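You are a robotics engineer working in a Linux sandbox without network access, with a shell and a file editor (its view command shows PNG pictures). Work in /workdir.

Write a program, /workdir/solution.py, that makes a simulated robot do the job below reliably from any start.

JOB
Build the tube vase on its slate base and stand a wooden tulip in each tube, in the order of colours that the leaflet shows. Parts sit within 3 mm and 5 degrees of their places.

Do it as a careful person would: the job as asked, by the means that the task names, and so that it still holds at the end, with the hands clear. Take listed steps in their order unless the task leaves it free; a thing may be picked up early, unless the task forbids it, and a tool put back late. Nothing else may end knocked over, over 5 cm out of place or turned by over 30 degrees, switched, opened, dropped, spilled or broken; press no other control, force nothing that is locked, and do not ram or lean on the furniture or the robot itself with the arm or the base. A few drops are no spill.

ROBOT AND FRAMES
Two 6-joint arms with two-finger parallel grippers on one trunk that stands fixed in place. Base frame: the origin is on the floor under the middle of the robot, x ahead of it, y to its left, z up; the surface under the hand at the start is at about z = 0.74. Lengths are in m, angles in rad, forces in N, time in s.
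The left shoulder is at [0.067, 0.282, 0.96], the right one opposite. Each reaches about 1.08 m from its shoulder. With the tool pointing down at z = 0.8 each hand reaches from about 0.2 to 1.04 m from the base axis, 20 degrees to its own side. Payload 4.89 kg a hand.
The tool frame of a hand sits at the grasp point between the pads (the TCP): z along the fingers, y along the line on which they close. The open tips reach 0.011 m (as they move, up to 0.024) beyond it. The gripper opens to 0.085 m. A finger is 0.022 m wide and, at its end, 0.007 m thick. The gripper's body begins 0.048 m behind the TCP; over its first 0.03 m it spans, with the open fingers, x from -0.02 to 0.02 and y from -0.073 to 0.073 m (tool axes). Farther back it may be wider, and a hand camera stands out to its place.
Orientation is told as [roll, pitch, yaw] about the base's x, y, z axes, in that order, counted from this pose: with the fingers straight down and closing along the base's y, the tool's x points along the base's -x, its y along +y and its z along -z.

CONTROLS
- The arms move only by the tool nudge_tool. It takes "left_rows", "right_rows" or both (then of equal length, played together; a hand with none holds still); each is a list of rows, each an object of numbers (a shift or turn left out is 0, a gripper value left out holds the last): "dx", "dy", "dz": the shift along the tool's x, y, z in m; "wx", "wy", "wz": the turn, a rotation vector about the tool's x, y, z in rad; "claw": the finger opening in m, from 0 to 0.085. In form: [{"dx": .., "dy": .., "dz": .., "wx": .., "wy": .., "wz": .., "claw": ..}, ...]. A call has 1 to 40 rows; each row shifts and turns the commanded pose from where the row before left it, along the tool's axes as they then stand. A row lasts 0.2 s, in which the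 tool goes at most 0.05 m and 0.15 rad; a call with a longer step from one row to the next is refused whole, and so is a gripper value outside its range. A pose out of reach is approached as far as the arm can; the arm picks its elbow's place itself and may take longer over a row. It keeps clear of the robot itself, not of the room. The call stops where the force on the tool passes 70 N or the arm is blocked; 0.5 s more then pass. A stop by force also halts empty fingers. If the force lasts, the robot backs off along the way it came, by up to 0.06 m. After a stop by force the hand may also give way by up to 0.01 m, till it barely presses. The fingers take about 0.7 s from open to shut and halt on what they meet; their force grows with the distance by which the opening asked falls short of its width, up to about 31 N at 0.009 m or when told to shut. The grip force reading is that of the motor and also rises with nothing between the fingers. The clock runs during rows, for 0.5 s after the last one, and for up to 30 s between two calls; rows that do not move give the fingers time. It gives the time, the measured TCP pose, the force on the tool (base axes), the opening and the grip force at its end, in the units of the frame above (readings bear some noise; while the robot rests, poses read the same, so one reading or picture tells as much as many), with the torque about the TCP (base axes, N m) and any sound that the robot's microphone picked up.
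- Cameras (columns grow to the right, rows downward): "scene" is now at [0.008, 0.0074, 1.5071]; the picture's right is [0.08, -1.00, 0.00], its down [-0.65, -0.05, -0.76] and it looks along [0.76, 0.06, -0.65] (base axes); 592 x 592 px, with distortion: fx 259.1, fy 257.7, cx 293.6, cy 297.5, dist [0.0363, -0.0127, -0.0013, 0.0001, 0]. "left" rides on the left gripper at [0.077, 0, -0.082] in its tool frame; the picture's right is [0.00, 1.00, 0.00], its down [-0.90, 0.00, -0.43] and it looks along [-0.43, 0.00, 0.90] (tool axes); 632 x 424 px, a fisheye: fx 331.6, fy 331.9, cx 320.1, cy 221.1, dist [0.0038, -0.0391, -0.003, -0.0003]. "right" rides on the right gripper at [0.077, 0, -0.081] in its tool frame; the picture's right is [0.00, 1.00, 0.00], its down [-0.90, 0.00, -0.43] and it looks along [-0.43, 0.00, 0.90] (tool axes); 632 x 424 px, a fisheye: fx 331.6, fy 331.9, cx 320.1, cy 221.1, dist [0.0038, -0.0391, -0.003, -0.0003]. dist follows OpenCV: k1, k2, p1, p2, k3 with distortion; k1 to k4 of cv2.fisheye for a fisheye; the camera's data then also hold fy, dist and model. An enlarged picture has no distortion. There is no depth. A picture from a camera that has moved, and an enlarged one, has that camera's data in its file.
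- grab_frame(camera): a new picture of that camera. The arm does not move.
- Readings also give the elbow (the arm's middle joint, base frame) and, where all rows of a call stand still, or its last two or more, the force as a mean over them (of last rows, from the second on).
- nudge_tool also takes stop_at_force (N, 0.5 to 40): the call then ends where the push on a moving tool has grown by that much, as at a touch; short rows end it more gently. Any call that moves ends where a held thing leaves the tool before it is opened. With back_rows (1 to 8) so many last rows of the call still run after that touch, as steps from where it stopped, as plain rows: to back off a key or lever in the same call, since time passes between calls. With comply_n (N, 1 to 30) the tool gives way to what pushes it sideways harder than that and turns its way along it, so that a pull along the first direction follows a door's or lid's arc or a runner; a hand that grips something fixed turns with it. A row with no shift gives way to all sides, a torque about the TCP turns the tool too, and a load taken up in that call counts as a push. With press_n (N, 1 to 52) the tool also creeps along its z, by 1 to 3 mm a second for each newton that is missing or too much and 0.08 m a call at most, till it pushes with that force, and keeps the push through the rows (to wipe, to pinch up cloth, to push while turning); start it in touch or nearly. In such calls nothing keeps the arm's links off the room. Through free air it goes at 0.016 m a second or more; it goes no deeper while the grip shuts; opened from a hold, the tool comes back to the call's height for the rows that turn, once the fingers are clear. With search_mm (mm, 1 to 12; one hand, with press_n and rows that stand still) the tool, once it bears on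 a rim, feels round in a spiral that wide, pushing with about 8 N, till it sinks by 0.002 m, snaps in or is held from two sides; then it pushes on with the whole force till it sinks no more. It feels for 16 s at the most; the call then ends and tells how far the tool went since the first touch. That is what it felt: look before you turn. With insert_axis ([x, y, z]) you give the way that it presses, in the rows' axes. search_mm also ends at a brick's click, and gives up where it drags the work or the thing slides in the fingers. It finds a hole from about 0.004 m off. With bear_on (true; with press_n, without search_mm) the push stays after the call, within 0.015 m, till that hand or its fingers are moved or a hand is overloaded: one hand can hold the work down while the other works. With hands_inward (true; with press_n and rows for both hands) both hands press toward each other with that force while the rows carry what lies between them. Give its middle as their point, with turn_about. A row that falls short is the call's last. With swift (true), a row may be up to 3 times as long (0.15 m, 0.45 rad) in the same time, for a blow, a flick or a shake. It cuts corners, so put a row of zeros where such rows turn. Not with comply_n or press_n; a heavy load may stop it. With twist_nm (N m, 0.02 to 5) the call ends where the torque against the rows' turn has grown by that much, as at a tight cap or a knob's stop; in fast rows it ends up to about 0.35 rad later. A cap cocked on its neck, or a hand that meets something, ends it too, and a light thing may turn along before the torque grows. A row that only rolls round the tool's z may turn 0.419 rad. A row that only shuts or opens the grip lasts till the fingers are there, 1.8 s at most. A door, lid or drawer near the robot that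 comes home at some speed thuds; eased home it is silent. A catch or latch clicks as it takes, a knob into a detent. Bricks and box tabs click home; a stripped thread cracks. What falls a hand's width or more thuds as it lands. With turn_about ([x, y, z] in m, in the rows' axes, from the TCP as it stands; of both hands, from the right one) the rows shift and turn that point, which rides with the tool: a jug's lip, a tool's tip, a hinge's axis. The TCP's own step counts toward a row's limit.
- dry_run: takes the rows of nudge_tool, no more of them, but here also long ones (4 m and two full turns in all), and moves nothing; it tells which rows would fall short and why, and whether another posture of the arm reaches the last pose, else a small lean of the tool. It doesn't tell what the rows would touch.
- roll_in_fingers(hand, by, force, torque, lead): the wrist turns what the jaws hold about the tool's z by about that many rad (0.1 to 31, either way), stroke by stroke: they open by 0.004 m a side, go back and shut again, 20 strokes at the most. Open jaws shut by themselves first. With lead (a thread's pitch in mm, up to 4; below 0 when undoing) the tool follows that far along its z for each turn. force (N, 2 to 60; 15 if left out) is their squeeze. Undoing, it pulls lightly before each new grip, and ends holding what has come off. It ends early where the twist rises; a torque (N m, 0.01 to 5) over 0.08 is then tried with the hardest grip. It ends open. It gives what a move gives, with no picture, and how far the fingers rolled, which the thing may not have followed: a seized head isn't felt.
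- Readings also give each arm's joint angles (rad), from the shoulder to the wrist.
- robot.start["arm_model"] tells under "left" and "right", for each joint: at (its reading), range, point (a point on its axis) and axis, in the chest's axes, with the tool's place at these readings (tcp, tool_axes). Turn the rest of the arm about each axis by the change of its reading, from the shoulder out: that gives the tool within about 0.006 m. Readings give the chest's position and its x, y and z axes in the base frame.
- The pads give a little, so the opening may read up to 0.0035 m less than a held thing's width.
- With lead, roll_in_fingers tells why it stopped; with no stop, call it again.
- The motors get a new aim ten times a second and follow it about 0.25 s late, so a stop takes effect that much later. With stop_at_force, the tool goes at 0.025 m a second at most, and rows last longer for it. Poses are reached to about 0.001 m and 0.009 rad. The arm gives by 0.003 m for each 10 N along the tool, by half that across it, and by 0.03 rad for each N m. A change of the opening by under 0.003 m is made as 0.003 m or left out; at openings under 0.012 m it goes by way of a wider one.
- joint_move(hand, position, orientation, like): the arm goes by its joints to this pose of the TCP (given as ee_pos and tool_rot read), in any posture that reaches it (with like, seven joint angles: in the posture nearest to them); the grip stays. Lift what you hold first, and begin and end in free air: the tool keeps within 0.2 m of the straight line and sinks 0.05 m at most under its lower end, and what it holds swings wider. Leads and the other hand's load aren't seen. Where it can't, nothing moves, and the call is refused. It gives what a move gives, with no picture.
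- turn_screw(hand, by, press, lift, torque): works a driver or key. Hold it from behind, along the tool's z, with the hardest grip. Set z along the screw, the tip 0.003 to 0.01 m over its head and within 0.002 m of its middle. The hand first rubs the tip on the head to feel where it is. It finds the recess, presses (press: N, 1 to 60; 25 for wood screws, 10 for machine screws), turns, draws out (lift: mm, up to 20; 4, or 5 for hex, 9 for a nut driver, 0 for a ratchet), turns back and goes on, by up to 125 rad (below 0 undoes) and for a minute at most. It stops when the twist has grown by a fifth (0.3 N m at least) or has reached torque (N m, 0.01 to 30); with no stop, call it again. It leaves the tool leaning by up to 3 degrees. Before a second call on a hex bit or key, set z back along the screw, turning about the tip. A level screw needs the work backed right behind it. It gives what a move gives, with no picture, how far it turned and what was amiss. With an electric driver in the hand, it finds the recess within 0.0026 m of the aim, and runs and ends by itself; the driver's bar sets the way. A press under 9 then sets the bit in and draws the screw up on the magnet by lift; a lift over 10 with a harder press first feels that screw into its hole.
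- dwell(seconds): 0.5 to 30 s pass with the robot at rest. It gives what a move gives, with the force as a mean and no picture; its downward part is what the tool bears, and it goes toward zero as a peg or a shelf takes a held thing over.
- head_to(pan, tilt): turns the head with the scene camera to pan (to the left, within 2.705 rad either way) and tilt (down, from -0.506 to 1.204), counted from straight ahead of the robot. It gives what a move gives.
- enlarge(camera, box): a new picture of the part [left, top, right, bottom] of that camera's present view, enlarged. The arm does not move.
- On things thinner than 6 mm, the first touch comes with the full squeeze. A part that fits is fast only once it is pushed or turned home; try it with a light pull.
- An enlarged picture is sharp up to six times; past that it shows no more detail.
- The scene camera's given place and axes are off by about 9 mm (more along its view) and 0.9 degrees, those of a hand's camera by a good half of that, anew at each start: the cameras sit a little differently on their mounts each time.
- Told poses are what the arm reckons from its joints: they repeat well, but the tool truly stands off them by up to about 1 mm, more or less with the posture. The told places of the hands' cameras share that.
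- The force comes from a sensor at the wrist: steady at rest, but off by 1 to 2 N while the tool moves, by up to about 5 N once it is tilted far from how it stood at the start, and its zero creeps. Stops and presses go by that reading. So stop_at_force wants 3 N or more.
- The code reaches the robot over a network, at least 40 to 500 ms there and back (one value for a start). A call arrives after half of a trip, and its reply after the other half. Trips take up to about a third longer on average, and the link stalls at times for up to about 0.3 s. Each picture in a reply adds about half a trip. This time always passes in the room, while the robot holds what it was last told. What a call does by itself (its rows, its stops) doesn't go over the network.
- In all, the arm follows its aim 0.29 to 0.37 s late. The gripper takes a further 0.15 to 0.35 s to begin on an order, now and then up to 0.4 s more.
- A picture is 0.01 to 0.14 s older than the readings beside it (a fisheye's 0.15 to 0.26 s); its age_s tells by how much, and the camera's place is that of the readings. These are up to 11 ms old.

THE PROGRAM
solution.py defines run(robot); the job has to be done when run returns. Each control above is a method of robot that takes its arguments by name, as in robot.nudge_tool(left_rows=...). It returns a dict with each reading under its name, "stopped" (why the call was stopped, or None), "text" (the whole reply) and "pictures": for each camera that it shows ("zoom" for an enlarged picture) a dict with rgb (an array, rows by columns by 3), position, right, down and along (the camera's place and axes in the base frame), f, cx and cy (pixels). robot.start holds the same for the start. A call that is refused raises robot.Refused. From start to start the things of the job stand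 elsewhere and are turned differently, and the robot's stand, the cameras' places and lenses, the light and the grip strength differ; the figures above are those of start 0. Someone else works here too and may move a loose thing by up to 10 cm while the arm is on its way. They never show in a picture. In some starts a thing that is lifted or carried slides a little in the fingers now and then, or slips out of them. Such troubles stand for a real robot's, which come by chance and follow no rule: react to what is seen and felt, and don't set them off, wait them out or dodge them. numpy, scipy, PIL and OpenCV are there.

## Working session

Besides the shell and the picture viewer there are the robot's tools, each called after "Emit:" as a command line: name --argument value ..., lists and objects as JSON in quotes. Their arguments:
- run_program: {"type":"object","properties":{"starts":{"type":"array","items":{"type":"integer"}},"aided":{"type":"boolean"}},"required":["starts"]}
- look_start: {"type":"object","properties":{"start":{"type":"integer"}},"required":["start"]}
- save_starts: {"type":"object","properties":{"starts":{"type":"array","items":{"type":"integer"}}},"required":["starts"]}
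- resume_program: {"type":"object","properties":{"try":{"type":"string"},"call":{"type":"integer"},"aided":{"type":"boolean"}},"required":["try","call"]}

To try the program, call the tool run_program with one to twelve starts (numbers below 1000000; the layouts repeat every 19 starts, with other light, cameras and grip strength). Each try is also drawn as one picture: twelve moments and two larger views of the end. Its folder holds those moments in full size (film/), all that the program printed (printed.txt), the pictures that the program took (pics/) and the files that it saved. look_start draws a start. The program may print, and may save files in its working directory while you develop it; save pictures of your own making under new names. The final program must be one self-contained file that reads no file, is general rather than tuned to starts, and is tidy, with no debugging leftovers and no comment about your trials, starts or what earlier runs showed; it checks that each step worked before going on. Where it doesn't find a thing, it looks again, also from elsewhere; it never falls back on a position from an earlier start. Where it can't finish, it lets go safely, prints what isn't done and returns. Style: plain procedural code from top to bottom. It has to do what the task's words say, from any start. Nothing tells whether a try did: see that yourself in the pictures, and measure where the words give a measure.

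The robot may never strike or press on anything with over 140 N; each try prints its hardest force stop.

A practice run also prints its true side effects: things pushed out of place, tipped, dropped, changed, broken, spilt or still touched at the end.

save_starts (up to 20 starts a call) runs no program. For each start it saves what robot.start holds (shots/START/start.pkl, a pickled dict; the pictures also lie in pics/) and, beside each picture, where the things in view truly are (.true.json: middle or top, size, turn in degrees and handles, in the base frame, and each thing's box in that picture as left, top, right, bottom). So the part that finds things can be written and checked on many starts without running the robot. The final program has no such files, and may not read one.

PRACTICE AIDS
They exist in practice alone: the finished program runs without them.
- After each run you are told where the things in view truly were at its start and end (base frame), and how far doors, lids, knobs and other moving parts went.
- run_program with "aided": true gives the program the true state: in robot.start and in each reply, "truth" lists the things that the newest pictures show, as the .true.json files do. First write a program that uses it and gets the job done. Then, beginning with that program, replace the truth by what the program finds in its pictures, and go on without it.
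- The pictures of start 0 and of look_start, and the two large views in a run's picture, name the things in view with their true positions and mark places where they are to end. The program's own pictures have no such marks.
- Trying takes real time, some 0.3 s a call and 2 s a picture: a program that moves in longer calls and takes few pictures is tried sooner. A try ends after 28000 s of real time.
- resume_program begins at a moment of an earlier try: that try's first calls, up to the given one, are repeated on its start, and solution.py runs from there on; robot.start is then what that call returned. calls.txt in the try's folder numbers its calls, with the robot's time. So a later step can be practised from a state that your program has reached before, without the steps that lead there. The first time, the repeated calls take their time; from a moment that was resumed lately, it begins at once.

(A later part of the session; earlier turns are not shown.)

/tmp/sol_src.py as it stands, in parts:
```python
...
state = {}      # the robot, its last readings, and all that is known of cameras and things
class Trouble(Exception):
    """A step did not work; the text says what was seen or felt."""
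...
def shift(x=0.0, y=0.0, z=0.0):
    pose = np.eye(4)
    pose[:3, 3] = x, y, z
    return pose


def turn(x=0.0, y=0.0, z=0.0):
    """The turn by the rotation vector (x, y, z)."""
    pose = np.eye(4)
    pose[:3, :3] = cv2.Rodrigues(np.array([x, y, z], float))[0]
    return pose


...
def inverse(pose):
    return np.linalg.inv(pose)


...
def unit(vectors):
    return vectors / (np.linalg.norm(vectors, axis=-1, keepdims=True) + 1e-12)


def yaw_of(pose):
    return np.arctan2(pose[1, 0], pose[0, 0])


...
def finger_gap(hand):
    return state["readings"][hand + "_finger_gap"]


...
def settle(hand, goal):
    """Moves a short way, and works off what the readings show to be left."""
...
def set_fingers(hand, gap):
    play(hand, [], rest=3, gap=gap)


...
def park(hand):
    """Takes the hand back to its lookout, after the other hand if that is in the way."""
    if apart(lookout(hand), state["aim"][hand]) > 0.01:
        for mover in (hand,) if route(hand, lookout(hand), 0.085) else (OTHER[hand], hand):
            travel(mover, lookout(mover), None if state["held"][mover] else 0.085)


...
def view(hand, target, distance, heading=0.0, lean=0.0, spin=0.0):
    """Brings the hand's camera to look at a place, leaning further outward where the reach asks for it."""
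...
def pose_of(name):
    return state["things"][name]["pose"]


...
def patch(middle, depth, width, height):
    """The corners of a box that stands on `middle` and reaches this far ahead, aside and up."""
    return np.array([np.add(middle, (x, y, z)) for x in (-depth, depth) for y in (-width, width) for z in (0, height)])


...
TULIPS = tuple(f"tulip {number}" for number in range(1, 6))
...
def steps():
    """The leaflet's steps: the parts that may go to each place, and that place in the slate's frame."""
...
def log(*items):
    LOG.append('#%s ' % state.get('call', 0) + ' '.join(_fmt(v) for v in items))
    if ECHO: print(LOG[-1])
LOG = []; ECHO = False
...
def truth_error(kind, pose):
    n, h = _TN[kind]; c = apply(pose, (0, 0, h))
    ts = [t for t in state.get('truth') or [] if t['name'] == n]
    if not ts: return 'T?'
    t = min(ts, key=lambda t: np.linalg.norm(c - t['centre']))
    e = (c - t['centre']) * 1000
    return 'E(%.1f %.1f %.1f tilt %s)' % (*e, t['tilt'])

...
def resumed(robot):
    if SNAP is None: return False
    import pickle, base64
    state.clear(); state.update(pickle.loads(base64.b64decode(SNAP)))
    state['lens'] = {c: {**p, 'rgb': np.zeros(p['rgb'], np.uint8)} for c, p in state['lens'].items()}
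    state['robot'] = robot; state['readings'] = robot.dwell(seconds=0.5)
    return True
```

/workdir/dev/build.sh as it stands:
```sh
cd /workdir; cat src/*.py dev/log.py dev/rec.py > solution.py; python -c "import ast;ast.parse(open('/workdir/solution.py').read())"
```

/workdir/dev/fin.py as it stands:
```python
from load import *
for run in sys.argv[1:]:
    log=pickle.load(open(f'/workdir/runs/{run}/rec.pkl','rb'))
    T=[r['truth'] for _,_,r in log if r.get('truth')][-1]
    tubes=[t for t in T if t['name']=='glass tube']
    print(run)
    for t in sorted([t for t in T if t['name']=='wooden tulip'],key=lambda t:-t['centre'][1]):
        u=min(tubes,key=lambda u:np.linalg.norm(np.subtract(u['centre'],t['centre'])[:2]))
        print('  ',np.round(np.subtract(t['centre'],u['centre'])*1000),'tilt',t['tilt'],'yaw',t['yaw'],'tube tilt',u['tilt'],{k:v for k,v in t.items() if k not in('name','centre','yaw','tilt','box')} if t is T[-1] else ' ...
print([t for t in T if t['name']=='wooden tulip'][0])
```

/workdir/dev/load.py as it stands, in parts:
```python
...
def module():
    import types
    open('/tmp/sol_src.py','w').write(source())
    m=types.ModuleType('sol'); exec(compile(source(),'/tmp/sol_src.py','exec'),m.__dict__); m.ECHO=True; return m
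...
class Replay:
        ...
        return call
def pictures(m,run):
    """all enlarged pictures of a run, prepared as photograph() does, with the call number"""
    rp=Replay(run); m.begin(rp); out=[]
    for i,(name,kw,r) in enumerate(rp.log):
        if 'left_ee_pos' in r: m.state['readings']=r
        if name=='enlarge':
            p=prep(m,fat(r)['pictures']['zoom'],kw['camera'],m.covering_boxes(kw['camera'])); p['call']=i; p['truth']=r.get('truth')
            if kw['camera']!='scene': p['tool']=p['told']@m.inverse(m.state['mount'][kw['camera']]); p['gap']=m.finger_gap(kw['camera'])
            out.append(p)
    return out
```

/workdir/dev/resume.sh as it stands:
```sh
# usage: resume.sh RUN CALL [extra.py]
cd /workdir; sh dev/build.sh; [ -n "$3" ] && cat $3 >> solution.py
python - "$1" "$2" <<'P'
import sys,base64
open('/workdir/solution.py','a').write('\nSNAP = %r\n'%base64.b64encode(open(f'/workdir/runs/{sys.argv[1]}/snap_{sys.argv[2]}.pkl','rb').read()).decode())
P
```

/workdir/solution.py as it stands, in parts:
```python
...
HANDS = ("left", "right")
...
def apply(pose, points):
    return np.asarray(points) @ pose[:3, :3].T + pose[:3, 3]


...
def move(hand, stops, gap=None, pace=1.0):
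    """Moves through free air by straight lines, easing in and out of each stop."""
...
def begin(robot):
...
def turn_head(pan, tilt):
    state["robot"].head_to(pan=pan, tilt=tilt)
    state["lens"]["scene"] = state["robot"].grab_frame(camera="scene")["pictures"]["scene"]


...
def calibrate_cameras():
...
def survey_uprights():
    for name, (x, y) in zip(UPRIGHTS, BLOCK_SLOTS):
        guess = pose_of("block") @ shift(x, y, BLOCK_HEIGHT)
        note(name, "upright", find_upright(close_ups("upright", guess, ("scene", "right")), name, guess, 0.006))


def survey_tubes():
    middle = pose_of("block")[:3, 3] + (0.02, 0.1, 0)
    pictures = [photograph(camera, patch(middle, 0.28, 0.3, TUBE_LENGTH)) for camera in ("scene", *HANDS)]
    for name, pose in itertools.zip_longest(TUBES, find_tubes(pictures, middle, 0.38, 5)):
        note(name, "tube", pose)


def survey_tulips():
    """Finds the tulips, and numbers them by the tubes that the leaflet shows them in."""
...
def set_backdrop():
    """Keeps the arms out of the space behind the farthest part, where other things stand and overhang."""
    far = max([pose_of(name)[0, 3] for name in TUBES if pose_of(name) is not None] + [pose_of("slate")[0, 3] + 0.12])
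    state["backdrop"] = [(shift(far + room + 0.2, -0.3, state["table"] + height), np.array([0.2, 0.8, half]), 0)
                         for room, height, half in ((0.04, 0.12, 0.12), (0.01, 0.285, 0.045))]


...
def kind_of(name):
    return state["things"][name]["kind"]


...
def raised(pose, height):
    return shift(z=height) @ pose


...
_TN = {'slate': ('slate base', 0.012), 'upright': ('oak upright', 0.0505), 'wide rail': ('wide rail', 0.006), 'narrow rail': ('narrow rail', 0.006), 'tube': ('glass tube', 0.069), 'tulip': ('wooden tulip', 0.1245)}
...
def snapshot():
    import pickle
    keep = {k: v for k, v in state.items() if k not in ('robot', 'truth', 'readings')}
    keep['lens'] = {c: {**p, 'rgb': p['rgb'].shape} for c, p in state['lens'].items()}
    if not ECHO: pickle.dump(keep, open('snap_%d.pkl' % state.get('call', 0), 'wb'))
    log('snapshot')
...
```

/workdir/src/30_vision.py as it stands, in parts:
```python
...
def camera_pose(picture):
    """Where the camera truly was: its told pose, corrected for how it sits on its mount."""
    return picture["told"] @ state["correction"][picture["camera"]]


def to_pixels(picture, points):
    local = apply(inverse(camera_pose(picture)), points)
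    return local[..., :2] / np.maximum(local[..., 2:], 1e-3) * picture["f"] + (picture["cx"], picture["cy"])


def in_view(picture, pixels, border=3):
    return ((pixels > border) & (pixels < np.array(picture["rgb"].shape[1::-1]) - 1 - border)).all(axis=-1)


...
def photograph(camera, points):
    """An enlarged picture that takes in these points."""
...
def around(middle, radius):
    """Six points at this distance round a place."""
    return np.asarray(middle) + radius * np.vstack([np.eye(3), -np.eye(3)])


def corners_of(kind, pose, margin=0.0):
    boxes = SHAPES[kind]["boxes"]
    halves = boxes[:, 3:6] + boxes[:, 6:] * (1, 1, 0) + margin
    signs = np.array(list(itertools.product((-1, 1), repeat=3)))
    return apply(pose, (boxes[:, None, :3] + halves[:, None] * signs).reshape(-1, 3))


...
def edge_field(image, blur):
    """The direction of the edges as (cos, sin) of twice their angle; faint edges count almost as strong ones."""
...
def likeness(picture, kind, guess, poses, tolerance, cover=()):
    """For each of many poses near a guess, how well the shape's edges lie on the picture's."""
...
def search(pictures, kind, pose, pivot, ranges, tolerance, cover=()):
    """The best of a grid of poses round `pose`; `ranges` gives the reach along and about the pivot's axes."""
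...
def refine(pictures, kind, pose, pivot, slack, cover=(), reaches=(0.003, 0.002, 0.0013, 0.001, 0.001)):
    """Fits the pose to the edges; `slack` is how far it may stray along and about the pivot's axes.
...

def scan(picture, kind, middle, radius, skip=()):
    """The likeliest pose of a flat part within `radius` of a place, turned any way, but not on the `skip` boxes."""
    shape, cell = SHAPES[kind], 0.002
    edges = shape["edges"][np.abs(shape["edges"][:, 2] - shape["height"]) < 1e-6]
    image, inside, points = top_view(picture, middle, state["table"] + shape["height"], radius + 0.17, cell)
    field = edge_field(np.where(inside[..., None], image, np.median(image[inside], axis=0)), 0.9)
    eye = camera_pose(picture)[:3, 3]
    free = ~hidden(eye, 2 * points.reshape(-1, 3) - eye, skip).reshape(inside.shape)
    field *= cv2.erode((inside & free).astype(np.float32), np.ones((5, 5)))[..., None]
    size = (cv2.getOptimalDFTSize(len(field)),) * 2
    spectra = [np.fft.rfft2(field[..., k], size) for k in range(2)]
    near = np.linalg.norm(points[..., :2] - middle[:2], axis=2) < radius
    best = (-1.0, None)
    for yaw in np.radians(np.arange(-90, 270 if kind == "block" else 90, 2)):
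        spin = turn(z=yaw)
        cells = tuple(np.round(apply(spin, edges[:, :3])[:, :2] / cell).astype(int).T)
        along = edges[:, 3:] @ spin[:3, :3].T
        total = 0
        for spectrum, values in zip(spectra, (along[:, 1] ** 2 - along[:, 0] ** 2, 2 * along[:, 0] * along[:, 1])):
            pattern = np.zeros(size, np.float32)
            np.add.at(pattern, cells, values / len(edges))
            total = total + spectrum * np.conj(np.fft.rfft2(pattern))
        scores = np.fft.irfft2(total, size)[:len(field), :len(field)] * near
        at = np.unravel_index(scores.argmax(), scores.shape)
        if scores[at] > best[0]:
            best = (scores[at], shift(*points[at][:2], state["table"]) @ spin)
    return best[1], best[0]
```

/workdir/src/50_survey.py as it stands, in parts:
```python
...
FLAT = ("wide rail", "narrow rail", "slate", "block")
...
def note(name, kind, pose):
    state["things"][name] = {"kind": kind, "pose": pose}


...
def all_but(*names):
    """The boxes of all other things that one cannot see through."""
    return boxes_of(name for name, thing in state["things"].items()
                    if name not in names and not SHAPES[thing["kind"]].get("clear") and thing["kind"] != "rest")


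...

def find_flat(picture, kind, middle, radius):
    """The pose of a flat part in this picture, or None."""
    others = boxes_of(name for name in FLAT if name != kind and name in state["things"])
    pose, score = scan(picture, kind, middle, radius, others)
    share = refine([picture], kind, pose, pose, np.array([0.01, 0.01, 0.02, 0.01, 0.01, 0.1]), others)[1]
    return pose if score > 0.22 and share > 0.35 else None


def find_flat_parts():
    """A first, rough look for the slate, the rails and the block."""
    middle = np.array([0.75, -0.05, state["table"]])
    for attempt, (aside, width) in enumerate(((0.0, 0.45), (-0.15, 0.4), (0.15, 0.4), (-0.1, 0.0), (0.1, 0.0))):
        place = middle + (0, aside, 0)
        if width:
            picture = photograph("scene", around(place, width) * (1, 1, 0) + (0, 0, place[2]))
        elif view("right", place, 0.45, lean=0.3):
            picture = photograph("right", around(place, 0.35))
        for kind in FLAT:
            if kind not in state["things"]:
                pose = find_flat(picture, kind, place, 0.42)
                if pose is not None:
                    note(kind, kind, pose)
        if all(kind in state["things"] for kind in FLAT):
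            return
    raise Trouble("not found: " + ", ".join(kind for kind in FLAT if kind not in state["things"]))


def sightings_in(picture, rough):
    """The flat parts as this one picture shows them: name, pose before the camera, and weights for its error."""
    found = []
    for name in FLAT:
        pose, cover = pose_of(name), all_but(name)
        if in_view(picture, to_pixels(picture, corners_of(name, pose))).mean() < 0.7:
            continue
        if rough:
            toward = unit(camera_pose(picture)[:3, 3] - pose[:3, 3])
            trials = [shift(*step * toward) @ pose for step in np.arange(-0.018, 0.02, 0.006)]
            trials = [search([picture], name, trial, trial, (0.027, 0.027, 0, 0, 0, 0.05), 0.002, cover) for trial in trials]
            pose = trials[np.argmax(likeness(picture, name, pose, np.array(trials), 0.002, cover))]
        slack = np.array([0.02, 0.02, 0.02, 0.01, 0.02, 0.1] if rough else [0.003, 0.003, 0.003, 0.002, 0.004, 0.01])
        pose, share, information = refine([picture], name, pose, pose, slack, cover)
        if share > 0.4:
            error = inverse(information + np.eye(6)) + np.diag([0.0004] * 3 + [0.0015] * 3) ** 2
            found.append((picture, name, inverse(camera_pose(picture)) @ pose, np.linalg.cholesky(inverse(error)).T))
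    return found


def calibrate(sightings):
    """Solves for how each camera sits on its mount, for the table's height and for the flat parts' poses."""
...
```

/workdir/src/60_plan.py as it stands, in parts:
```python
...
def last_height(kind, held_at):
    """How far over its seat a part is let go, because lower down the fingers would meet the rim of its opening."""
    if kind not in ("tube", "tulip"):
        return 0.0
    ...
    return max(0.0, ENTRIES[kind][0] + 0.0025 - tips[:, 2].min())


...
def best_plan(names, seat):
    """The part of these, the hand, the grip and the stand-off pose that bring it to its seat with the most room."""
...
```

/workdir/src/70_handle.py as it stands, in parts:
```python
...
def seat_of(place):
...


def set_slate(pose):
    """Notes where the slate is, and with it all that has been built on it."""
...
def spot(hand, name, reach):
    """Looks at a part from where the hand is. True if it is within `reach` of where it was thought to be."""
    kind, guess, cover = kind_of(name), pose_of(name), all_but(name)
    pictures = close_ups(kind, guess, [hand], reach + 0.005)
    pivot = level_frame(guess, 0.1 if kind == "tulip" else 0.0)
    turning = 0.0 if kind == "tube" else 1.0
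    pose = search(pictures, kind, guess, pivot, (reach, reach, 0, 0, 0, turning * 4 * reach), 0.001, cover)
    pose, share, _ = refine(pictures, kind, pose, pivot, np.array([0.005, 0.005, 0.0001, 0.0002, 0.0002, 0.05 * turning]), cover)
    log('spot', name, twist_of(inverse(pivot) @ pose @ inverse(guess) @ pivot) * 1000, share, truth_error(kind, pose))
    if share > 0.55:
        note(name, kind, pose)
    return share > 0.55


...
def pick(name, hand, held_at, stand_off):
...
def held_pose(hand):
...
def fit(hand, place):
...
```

View /workdir/v/a.png

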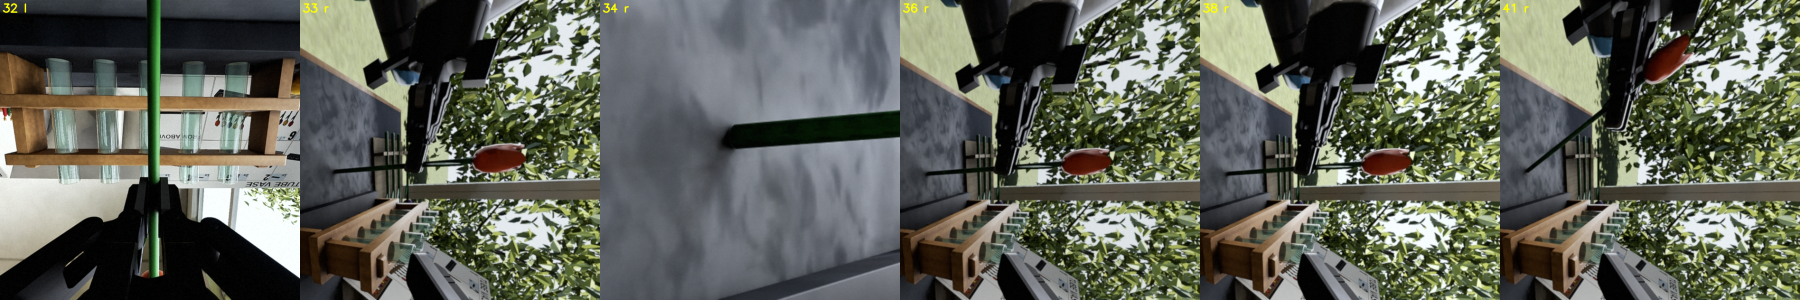

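```bash
cd /workdir; cat > dev/x3.py <<'E'

def let_go(hand):
    name, hold = state["held"][hand]
    lean, offset, gaps = VAR[name]
    part = held_pose(hand)
    seat = shift(*part[:2, 3], part[2, 3] - last_height("tulip", inverse(hold))) @ turn(z=yaw_of(part))
    seat[:2, 3] = state["dev seat"][:2, 3]
    settle(hand, seat @ turn(x=lean) @ shift(0, offset, last_height("tulip", inverse(hold)) + 0.001) @ inverse(hold))
    for gap in gaps:
        set_fingers(hand, gap)
        photograph(hand, around(state["aim"][hand][:3, 3], 0.04))
        log('gap', gap, finger_gap(hand), truth_error("tulip", seat))
    state["held"][hand] = None

VAR = {"tulip 5": (0.042, 0.0035, (0.012, 0.015, 0.018, 0.026)), "tulip 4": (0.042, 0.0035, (0.026,)),
       "tulip 3": (0.042, 0.0, (0.012, 0.015, 0.018, 0.026)), "tulip 2": (-0.03, 0.0015, (0.012, 0.015, 0.018, 0.026)), "tulip 1": (0.0, 0.0, (0.04,))}

def _inner_run(robot):
    resumed(robot)
    set_slate(pose_of("slate"))
    for k, (names, place) in enumerate(steps()[9:]):
        name, hand, held_at, stand_off = best_plan(list(names), seat_of(place))
        pick(name, hand, held_at, stand_off)
        state["dev seat"] = seat_of(place)
        fit(hand, place)
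    robot.dwell(seconds=30)
    park("left")
    photograph("scene", corners_of("vase", pose_of("slate"), 0.15))
E
sed -i 's/    return share > 0.55/    return share > 0.45/; s/    if share > 0.55:/    if share > 0.45:/' src/70_handle.py; sh dev/resume.sh 012_start40 374 dev/x3.py
```

```text
(no output)
```

Emit:
resume_program --try "012_start40" --call 374 --aided true

```text
start 40: the program ran to its end; ended at 1058 s after 211 calls; force stops 0; side effects: none; picture: runs/015_start40/film.png
truly, at the start (base frame, m): slate base middle [0.773, 0.011, 0.752], turned -92.0 degrees; oak upright middle [0.723, -0.248, 0.822], turned -87.0 degrees; oak upright middle [0.726, -0.328, 0.822], turned -87.0 degrees; wide rail middle [0.567, -0.069, 0.746], turned -80.0 degrees; narrow rail middle [0.668, -0.002, 0.746], turned -89.0 degrees; glass tube middle [0.653, -0.309, 0.809], turned -15.0 degrees; wooden tulip middle [0.723, 0.316, 0.77], turned -89.0 degrees; glass tube middle [0.925, -0.05, 0.809], turned 76.0 degrees; wooden tulip middle [0.725, 0.216, 0.77], turned -89.0 degrees; glass tube middle [0.835, -0.194, 0.809], turned -58.0 degrees; wooden tulip middle [0.722, 0.416, 0.77], turned -89.0 degrees; glass tube middle [0.582, -0.278, 0.809], turned 120.0 degrees; wooden tulip middle [0.724, 0.266, 0.77], turned -89.0 degrees; glass tube middle [0.879, -0.247, 0.809], turned -127.0 degrees; wooden tulip middle [0.723, 0.366, 0.77], turned -89.0 degrees; tube block middle [0.757, -0.307, 0.756], turned -87.0 degrees
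truly, at the end (base frame, m): slate base middle [0.773, 0.011, 0.752], turned -92.0 degrees; oak upright middle [0.769, -0.123, 0.814], turned -92.0 degrees; oak upright middle [0.778, 0.145, 0.814], turned -92.0 degrees; wide rail middle [0.774, 0.012, 0.806], turned -92.0 degrees; narrow rail middle [0.774, 0.012, 0.866], turned -92.0 degrees; glass tube middle [0.773, 0.011, 0.827], turned 58.0 degrees; wooden tulip middle [0.772, 0.107, 0.886], turned -94.0 degrees; glass tube middle [0.77, -0.085, 0.827], turned 120.0 degrees; wooden tulip middle [0.771, 0.06, 0.886], turned -48.0 degrees; glass tube middle [0.776, 0.108, 0.827], turned -15.0 degrees; wooden tulip middle [0.777, 0.014, 0.886], turned -109.0 degrees; glass tube middle [0.773, -0.036, 0.827], turned 88.0 degrees; wooden tulip middle [0.774, -0.033, 0.886], turned -91.0 degrees; glass tube middle [0.775, 0.06, 0.827], turned -84.0 degrees; wooden tulip middle [0.771, -0.081, 0.886], turned -79.0 degrees; tube block middle [0.757, -0.307, 0.756], turned -87.0 degrees
```

```bash
cd /workdir; cat runs/015_start40/log.txt | grep -v "side\|: force$\|spot\|plan\|watch\|lowered\|place " | cut -c1-200; cd dev; python fin.py 015_start40
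```

```text
#2 astray 0.003355 0.007571
#15 gap 0.0076 33 [-0.8 -0.5 0.9]
#20 hold tulip 5 [-0.5415 0.055 0.1814 0.2906 0.0716 0.0006] 0.7775 [0.4974 0.4325] E(1.2 1.1 -0.4 tilt 1) E(0.7 1.2 -0.3 tilt 1)
#21 astray 0.00335 0.009765
#22 vase [-1.122 2.26 0.0606 0.0414 0.0108 -2.863] 0.6447 E(1.1 3.2 -0.9 tilt 0)
#24 hold tulip 5 [-0.6984 0.1816 2.108 0.7118 2.162 -0.0031] 0.7694 [0.458 0.3982] E(0.6 1.0 -0.1 tilt 1) E(-0.1 1.2 2.1 tilt 1)
#30 hold tulip 5 [-0.5403 -0.22 -0.9943 -0.3959 2.612 -0.0029] 0.8225 [0.4572 0.3976] E(0.9 1.3 2.0 tilt 0) E(0.3 1.1 1.0 tilt 0)
#30 misfit 0.4621 -0.1116 0.002054
#36 gap 0.012 0.0156 E(-0.4 -3.1 -1.5 tilt 5)
#38 gap 0.015 0.0161 E(0.6 -3.1 -1.5 tilt 5)
#40 gap 0.018 0.0189 E(0.6 -3.1 -1.5 tilt 5)
#42 gap 0.026 0.0255 E(0.6 -3.1 -1.5 tilt 5)
#44 placed tulip 5 E(-0.5 -0.8 -1.4 tilt 5)
#58 gap 0.0076 33.5 [-1.5 -0.3 1]
#63 hold tulip 4 [-1.671 0.3882 3.437 -0.4863 8.092 0.005] 0.5215 [0.562 0.4887] E(0.6 0.5 -0.8 tilt 1) E(-1.0 1.4 2.7 tilt 1)
#65 vase [2.111 -0.8245 0.097 0.074 -0.0166 2.922] 0.815 E(3.0 2.3 -0.8 tilt 0)
#67 hold tulip 4 [2.367 -0.3481 -0.444 -0.5523 0.1896 0.0073] 0.5385 [0.4917 0.4322] E(-0.9 1.7 2.9 tilt 1) E(1.3 0.7 2.4 tilt 1)
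#74 hold tulip 4 [-0.9722 0.0179 2.445 -0.6357 -17.58 -0.0064] 0.5916 [0.2892 0.2688] E(1.8 0.7 2.6 tilt 1) E(1.0 0.9 5.0 tilt 1)
#74 misfit 2.932 0.1637 0.01817
#80 gap 0.026 0.0265 E(-1.7 -0.8 -1.1 tilt 4)
#82 placed tulip 4 E(0.4 -1.7 -1.3 tilt 4)
#96 gap 0.0076 33.9 [-0.6 -0.2 0.4]
#101 hold tulip 3 [0.2416 0.1328 1.431 -0.0576 -8.375 -0.0014] 0.5283 [0.5296 0.4605] E(2.2 0.1 0.9 tilt 0) E(2.5 0.1 2.3 tilt 0)
#103 vase [-0.1184 -0.4902 0.0704 0.0129 -0.0129 0.0792] 0.7947 E(2.9 1.8 -0.7 tilt 0)
#105 hold tulip 3 [-0.1771 -0.1505 0.1822 -0.1999 4.861 -0.0024] 0.5862 [0.4727 0.411] E(3.2 0.2 1.8 tilt 1) E(3.0 0.1 2.0 tilt 1)
#112 hold tulip 3 [-0.5564 0.1133 -0.7653 0.3585 3.804 0] 0.6614 [0.325 0.2826] E(2.9 0.6 1.9 tilt 0) E(2.4 0.9 1.2 tilt 0)
#112 misfit 2.957 -1.169 0.009165
#118 gap 0.012 0.0124 E(-1.0 -4.7 -11.4 tilt 6)
#120 gap 0.015 0.0152 E(0.0 -4.7 -9.4 tilt 6)
#122 gap 0.018 0.0184 E(0.0 -3.7 -5.4 tilt 6)
#124 gap 0.026 0.0265 E(1.0 -3.7 -2.4 tilt 6)
#126 placed tulip 3 E(0.9 -4.2 -1.2 tilt 6)
#140 gap 0.008 34.1 [-1.9 0.4 -0.2]
#145 hold tulip 2 [2.204 -0.0651 3.314 0.2487 -3.566 -0.0017] 0.5261 [0.5257 0.4571] E(0.7 0.7 -0.5 tilt 0) E(2.8 0.0 2.8 tilt 0)
#147 vase [-0.218 -0.0944 0.0665 -0.0384 0.0017 0.3205] 0.678 E(2.7 1.7 -0.6 tilt 0)
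#149 hold tulip 2 [-0.3789 0.6902 -0.1579 -0.0602 1.665 0.0156] 0.5907 [0.4294 0.3734] E(2.9 0.0 2.7 tilt 0) E(2.7 0.8 2.5 tilt 0)
#156 hold tulip 2 [-1.623 -0.8492 -0.3723 -0.785 -2.692 -0.0206] 0.6218 [0.3232 0.281] E(3.1 1.2 2.9 tilt 0) E(1.3 0.9 2.5 tilt 0)
#156 misfit 1.19 -0.6858 0.01098
#162 gap 0.012 0.0124 E(6.5 3.8 -1.8 tilt 3)
#164 gap 0.015 0.0152 E(6.5 1.8 -1.8 tilt 3)
#166 gap 0.018 0.0184 E(6.5 0.8 -1.8 tilt 4)
#168 gap 0.026 0.0265 E(6.5 0.8 -1.8 tilt 4)
#170 placed tulip 2 E(6.3 0.7 -1.1 tilt 4)
#184 gap 0.0076 33.5 [-1.3 -0.4 0.6]
#189 hold tulip 1 [-0.0332 0.3168 0.2711 0.5094 -0.8749 0.004] 0.789 [0.5164 0.4491] E(1.0 0.8 -0.4 tilt 0) E(1.1 1.1 -0.2 tilt 0)
#191 vase [-0.2335 0.3478 0.0113 -0.0046 0.0197 0.7023] 0.8917 E(2.5 2.1 -0.6 tilt 0)
#193 hold tulip 1 [0.0147 -0.0741 1.686 0.0888 2.002 -0] 0.7854 [0.4656 0.4049] E(2.0 0.3 -0.8 tilt 0) E(2.0 0.2 0.9 tilt 0)
#200 hold tulip 1 [-0.2256 -0.21 0.1873 0.1214 7.043 -0.0029] 0.8057 [0.3994 0.3716] E(1.6 0.4 0.8 tilt 0) E(1.3 0.3 1.0 tilt 0)
#200 misfit 0.8482 -0.4238 0.003697
#206 gap 0.04 0.0405 E(6.9 1.7 -1.5 tilt 3)
#208 placed tulip 1 E(6.6 2.0 -1.1 tilt 3)
015_start40
   [-4. -1. 59.] tilt 3 yaw -94.0 tube tilt 0 
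   [-4.  0. 59.] tilt 4 yaw -48.0 tube tilt 0 
   [ 4.  3. 59.] tilt 5 yaw -109.0 tube tilt 0 
   [ 1.  3. 59.] tilt 4 yaw -91.0 tube tilt 0 
   [ 1.  4. 59.] tilt 5 yaw -79.0 tube tilt 0 
{'name': 'wooden tulip', 'centre': [0.772, 0.107, 0.886], 'size': [0.034, 0.033, 0.249], 'yaw': -94.0, 'tilt': 3, 'foot_top_z': [0.761, 1.012]}
```

```bash
cd /workdir; python - <<'E'
s=open('dev/x3.py').read()
i=s.index('VAR = {'); j=s.index('def _inner_run')
s=s[:i]+'VAR = {name: (0.0, 0.0, (0.045,)) for name in TULIPS}\n\n'+s[j:]
open('dev/x3.py','w').write(s)
E
sh dev/resume.sh 012_start40 374 dev/x3.py
```

```text
(no output)
```

Emit:
resume_program --try "012_start40" --call 374 --aided true

```text
start 40: the program ran to its end; ended at 1042 s after 194 calls; force stops 0; side effects: none; picture: runs/016_start40/film.png
truly, at the start (base frame, m): slate base middle [0.773, 0.011, 0.752], turned -92.0 degrees; oak upright middle [0.723, -0.248, 0.822], turned -87.0 degrees; oak upright middle [0.726, -0.328, 0.822], turned -87.0 degrees; wide rail middle [0.567, -0.069, 0.746], turned -80.0 degrees; narrow rail middle [0.668, -0.002, 0.746], turned -89.0 degrees; glass tube middle [0.653, -0.309, 0.809], turned -15.0 degrees; wooden tulip middle [0.723, 0.316, 0.77], turned -89.0 degrees; glass tube middle [0.925, -0.05, 0.809], turned 76.0 degrees; wooden tulip middle [0.725, 0.216, 0.77], turned -89.0 degrees; glass tube middle [0.835, -0.194, 0.809], turned -58.0 degrees; wooden tulip middle [0.722, 0.416, 0.77], turned -89.0 degrees; glass tube middle [0.582, -0.278, 0.809], turned 120.0 degrees; wooden tulip middle [0.724, 0.266, 0.77], turned -89.0 degrees; glass tube middle [0.879, -0.247, 0.809], turned -127.0 degrees; wooden tulip middle [0.723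, 0.366, 0.77], turned -89.0 degrees; tube block middle [0.757, -0.307, 0.756], turned -87.0 degrees
truly, at the end (base frame, m): slate base middle [0.773, 0.011, 0.752], turned -92.0 degrees; oak upright middle [0.769, -0.123, 0.814], turned -92.0 degrees; oak upright middle [0.778, 0.145, 0.814], turned -92.0 degrees; wide rail middle [0.774, 0.012, 0.806], turned -92.0 degrees; narrow rail middle [0.774, 0.012, 0.866], turned -92.0 degrees; glass tube middle [0.774, 0.012, 0.827], turned 58.0 degrees; wooden tulip middle [0.772, 0.109, 0.886], turned -94.0 degrees; glass tube middle [0.77, -0.084, 0.827], turned 119.0 degrees; wooden tulip middle [0.771, 0.058, 0.886], turned -69.0 degrees; glass tube middle [0.776, 0.108, 0.827], turned -15.0 degrees; wooden tulip middle [0.775, 0.016, 0.886], turned -114.0 degrees; glass tube middle [0.773, -0.036, 0.827], turned 88.0 degrees; wooden tulip middle [0.77, -0.041, 0.886], turned -89.0 degrees; glass tube middle [0.775, 0.06, 0.827], turned -84.0 degrees; wooden tulip middle [0.766, -0.082, 0.886], turned -79.0 degrees; tube block middle [0.757, -0.307, 0.756], turned -87.0 degrees
```

```bash
cd /workdir; cat runs/016_start40/log.txt | grep "misfit\|gap 0.045\|placed\|heard" | cut -c1-200; cd dev; python fin.py 016_start40
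```

```text
#31 misfit 2.929 -0.4871 0.01137
#37 gap 0.045 0.0453 E(3.6 -3.1 -1.9 tilt 3)
#39 placed tulip 5 E(2.8 -0.9 -1.4 tilt 3)
#69 misfit 1.391 1.961 0.01253
#75 gap 0.045 0.0455 E(2.6 7.1 0.7 tilt 3)
#77 placed tulip 4 E(4.5 6.4 -1.3 tilt 3)
#107 misfit 0.6948 0.03954 0.007128
#113 gap 0.045 0.0453 E(1.1 -2.6 -1.2 tilt 4)
#115 placed tulip 3 E(0.8 -3.0 -1.2 tilt 4)
#145 misfit 0.4462 -0.9162 0.007861
#151 gap 0.045 0.0453 E(6.5 -1.0 -2.1 tilt 3)
#153 placed tulip 2 E(5.9 2.7 -1.1 tilt 4)
#183 misfit 0.5629 -0.1231 0.002424
#189 gap 0.045 0.0453 E(6.5 -0.3 -1.2 tilt 4)
#191 placed tulip 1 E(6.7 -0.4 -1.1 tilt 4)
016_start40
   [-4.  1. 59.] tilt 4 yaw -94.0 tube tilt 0 
   [-4. -2. 59.] tilt 4 yaw -69.0 tube tilt 0 
   [ 1.  4. 59.] tilt 4 yaw -114.0 tube tilt 0 
   [-3. -5. 59.] tilt 3 yaw -89.0 tube tilt 0 
   [-4.  2. 59.] tilt 3 yaw -79.0 tube tilt 0 
{'name': 'wooden tulip', 'centre': [0.772, 0.109, 0.886], 'size': [0.034, 0.033, 0.249], 'yaw': -94.0, 'tilt': 4, 'foot_top_z': [0.761, 1.012]}
```

```bash
cd /workdir; cat > dev/ed.py <<'E'
import re
def sub(f,a,b):
    f='/workdir/src/'+f; s=open(f).read(); assert s.count(a)==1,(f,s.count(a),a); open(f,'w').write(s.replace(a,b))
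def func(f,name,new):
    """replace the top-level function `name`"""
    f='/workdir/src/'+f; s=open(f).read()
    m=re.search(r'^def %s\(.*?(?=^\S|\Z)'%name,s,re.S|re.M); assert m,name
    m=re.search(r'^def %s\(.*?\n(?=\n\n\S|\n*\Z)'%name,s,re.S|re.M)
    open(f,'w').write(s[:m.start()]+(new.strip('\n')+'\n' if new.strip() else '')+(s[m.end():] if new.strip() else s[m.end():].lstrip('\n')))
E
cd dev; python - <<'E'
from ed import *
sub('30_vision.py','def scan(picture, kind, middle, radius, skip=()):\n    """The likeliest pose of a flat part within `radius` of a place, turned any way, but not on the `skip` boxes."""',
 'def scan(picture, kind, middle, radius, yaws, skip=()):\n    """The likeliest pose of a flat part within `radius` of a place, at one of these yaws, but not on the `skip` boxes."""')
sub('30_vision.py','for yaw in np.radians(np.arange(-90, 270 if kind == "block" else 90, 2)):','for yaw in yaws:')
sub('30_vision.py','    return best[1], best[0]','    return best[1]')
sub('30_vision.py','''    field = edge_field(np.where(inside[..., None], image, np.median(image[inside], axis=0)), 0.9)''','''    field = edge_field(np.where(inside[..., None], image, picture["image"].mean(axis=(0, 1))), 0.9)''')
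func('50_survey.py','find_flat','''
def fit_alone(picture, kind, guess, cover):
    """Fits a flat part to one picture whose camera is not calibrated yet, and so may be nearer or farther."""
    toward = unit(camera_pose(picture)[:3, 3] - guess[:3, 3])
    trials = [shift(*step * toward) @ guess for step in np.arange(-0.032, 0.033, 0.008)]
    trials = [search([picture], kind, trial, trial, (0.008, 0.008, 0, 0, 0, 0.035), 0.0015, cover) for trial in trials]
    pose = trials[np.argmax(likeness(picture, kind, guess, np.array(trials), 0.0015, cover))]
    return refine([picture], kind, pose, pose, np.array([0.02, 0.02, 0.02, 0.015, 0.02, 0.1]), cover)
''')
func('50_survey.py','find_flat_parts','''
def find_flat_parts():
    """A first, rough look for the slate, the rails and the block, by the scene camera and else by a hand's."""
    looks = [("scene", 0.0, 0.45), ("scene", -0.2, 0.35), ("scene", 0.15, 0.35), ("right", -0.15, 0.35), ("left", 0.1, 0.35)]
    for camera, aside, width in looks:
        place = np.array([0.75, aside - 0.05, state["table"]])
        if camera != "scene":
            view(camera, place, 0.45, lean=0.3)
        picture = photograph(camera, patch(place, width * 0.7, width, 0.0))
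        if camera != "scene":
            park(camera)
        while missing := [kind for kind in FLAT if kind not in state["things"]]:
            poses = [scan(picture, kind, place, 0.42, np.radians(np.arange(-90, 270 if kind == "block" else 90, 2)), all_but()) for kind in missing]
            shares = [fit_alone(picture, kind, pose, all_but())[1] for kind, pose in zip(missing, poses)]
            log('flat', missing, shares)
            best = np.argmax(shares)
            if shares[best] < 0.5:
                break
            note(missing[best], missing[best], poses[best])
        else:
            return
    raise Trouble("not found: " + ", ".join(missing))
''')
func('50_survey.py','sightings_in','''
def sightings_in(picture, rough):
    """The flat parts as this one picture shows them: name, pose before the camera, and weights for its error."""
    found = []
    for name in FLAT:
        pose = pose_of(name)
        if in_view(picture, to_pixels(picture, corners_of(name, pose))).mean() < 0.7:
            continue
        if rough:
            guess = scan(picture, name, pose[:3, 3], 0.07, yaw_of(pose) + np.radians(np.arange(-6, 7, 2)))
            pose, share, information = fit_alone(picture, name, guess, ())
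        else:
            pose, share, information = refine([picture], name, pose, pose, np.array([3, 3, 3, 2, 4, 10]) / 1000, all_but(name))
        if share > 0.45:
            error = inverse(information + np.eye(6)) + np.diag([0.0004] * 3 + [0.0015] * 3) ** 2
            found.append((picture, name, inverse(camera_pose(picture)) @ pose, np.linalg.cholesky(inverse(error)).T))
    return found
''')
E
cat > r2.py <<'E'
from load import *
import time,multiprocessing as mp,glob
def go(run):
    m=module(); m.ECHO=False; P=pictures(m,run); t0=time.time()
    T={t['name']:t for p in P[:3] for t in (p['truth'] or [])}
    rp=Replay(run); first=P[0]
    m.photograph=lambda *a:first; m.view=lambda *a,**k:0; m.park=lambda h:0
    try: m.find_flat_parts()
    except m.Trouble as e: return run+' '+str(e)+str(m.LOG)
    out=[run,m.LOG[0][60:],m.LOG[-1][8:]]
    n=[i for i,p in enumerate(P) if p['camera']=='right'][0]
    while P[n]['camera']=='right': n+=1
    pics=P[1:n]
    for rough in (True,False,False):
        S=[s for p in pics for s in m.sightings_in(p,rough)]; ag=m.calibrate(S); out.append('%d/%d'%(ag.sum(),len(ag)))
    for k,nm in (('slate','slate base'),('wide rail','wide rail'),('narrow rail','narrow rail'),('block','tube block')):
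        if nm in T: out.append(str(np.round((m.pose_of(k)[:2,3]-T[nm]['centre'][:2])*1000,1)))
    return ' '.join(out)+' %.0fs'%(time.time()-t0)
if __name__=='__main__':
    for l in mp.Pool(2).imap(go,sys.argv[1:]): print(l)
E
python r2.py 012_start47 012_start53 012_start39 012_start40 012_start41 012_start0 011_start38 011_start44
```

```text
012_start47 .5782 0.5478] (block) [0.5478] 48/50 47/47 46/46 [0.1 0.5] [0.2 0.6] [0.3 1.1] 27smultiprocessing.pool.RemoteTraceback: 
"""
Traceback (most recent call last):
  File "/workdir/dev/r2.py", line 12, in go
    while P[n]['camera']=='right': n+=1
          ~^^^
IndexError: list index out of range
"""

The above exception was the direct cause of the following exception:

Traceback (most recent call last):
  File "/workdir/dev/r2.py", line 20, in <module>
    for l in mp.Pool(2).imap(go,sys.argv[1:]): print(l)
             ~~~~~~~~~~~~~~~^^^^^^^^^^^^^^^^^
IndexError: list index out of range
```

```bash
cd /workdir/dev; sed -i "s/while P\[n\]\['camera'\]=='right'/while n<len(P) and P[n]['camera']=='right'/; s/m.LOG\[0\]\[60:\]/m.LOG[0][45:]/" r2.py; python r2.py 012_start47 012_start53 012_start39 012_start40 012_start41 012_start0 011_start38 011_start44
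```

```text
012_start47 0.6458 0.6345 0.5782 0.5478] (block) [0.5478] 48/50 47/47 46/46 [0.1 0.5] [0.2 0.6] [0.3 1.1] 26s
012_start53 0.8151 0.7395 0.6955 0.3967] (block) [0.5977] 52/52 52/52 52/52 [-0.4  1.1] [-0.4  1.5] [0.2 1.9] 29s
012_start39 not found: block['#0 flat (wide rail narrow rail slate block) [0.6782 0.5986 0.6508 0.4772]', '#0 flat (narrow rail slate block) [0.5986 0.6508 0.4772]', '#0 flat (narrow rail block) [0.5986 0.4772]', '#0 flat (block) [0.4772]', '#0 flat (block) [0.4772]', '#0 flat (block) [0.4772]', '#0 flat (block) [0.4772]', '#0 flat (block) [0.4772]']
012_start40 0.682 0.6755 0.6627 0.5856] (block) [0.5856] 50/52 52/52 52/52 [0.7 0.5] [0.4 0.8] [ 0.6 -0.2] 27s
Still running in the background as job /tmp/bash_jobs.1000/2d7bf12d84ad (pid 4278).
```

```bash
kill -- -$(cat /tmp/bash_jobs.1000/2d7bf12d84ad/pid); cd /workdir/dev; sed -i 's/if shares\[best\] < 0.5:/if shares[best] < 0.42:/' ../src/50_survey.py; free -m | head -2; timeout 200 python -c "
import r2
print(r2.go('012_start41'))
print(r2.go('012_start39'))"
```

```text
               total        used        free      shared  buff/cache   available
Mem:            3984         873        3200          13          69        3111
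012_start41 0.6568 0.6252 0.6351 0.5001] (block) [0.5001] 50/50 47/47 47/47 [ 0.2 -0.5] [1.  0.3] [ 0.7 -0.4] 24s
012_start39 0.6782 0.5986 0.6508 0.4772] (block) [0.4772] 51/52 50/50 50/50 [-0.1 -0.1] [-0.3 -0.3] [0.1 0.5] 24s
```

```bash
cd /workdir; cat > dev/x4.py <<'E'

def overview():
    return [photograph(camera, patch((0.78, 0.0, state["table"]), 0.3, 0.55, 0.14)) for camera in ("scene", *HANDS)]

def _inner_run(robot):
    begin(robot)
    for hand in HANDS:
        park(hand)
    turn_head(0.0, 0.65)
    find_flat_parts()
    calibrate_cameras()
    overview()
    log('MARK before')
    survey_uprights()
    log('MARK tubes')
    survey_tubes()
    survey_tulips()
    set_backdrop()
    state["surveyed"] = True
    set_slate(pose_of("slate"))
    snapshot()
    rng = np.random.default_rng(int(abs(robot.start["right_ee_pos"][0]) * 1e5))
    for index in (4, 0, 11):
        names, place = steps()[index]
        names = [name for name in names if pose_of(name) is not None]
        name, hand, held_at, stand_off = best_plan(names[:2] if index == 4 else names, seat_of(place))
        was = pose_of(name)
        pick(name, hand, held_at, stand_off)
        angle = rng.uniform(0, 6.28)
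        aim = state["aim"][hand]
        lean = 0.1 if index == 11 else 0.25
        goal = shift(*aim[:3, 3] + (rng.uniform(-0.01, 0.01), rng.uniform(-0.03, 0.03) * (index == 11), -0.012)) @ turn(lean * np.cos(angle), lean * np.sin(angle), 0.2 * (index == 11) * np.sin(angle)) @ shift(*-aim[:3, 3]) @ aim
        move(hand, [goal], pace=0.5)
        set_fingers(hand, 0.06)
        state["held"][hand] = None
        move(hand, [raised(goal, 0.1)])
        park(hand)
        for camera in ("scene", *HANDS):
            photograph(camera, patch((*apply(was, (0, 0, 0.12 * (index == 11)))[:2], state["table"]), 0.2, 0.2, 0.14))
        log('MARK fallen', name, was[:3, 3])
        t = [t for t in state['truth'] if t['name'] == _TN[kind_of(name)][0]]
        log('T', [(u['centre'], u['yaw'], u['tilt']) for u in t])
E
sh dev/build.sh; cat dev/x4.py >> solution.py; sed -i 's/^def pictures(m,run):/def pictures(m,run,limit=9999,only=None):/; s/        if name==.enlarge.:$/        if i>limit: break\n        if name=="enlarge" and (only is None or i in only):/' dev/load.py; tail -12 dev/load.py | head -8
```

```text
        return call
def pictures(m,run,limit=9999,only=None):
    """all enlarged pictures of a run, prepared as photograph() does, with the call number"""
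    rp=Replay(run); m.begin(rp); out=[]
    for i,(name,kw,r) in enumerate(rp.log):
        if 'left_ee_pos' in r: m.state['readings']=r
        if i>limit: break
        if name=="enlarge" and (only is None or i in only):
```

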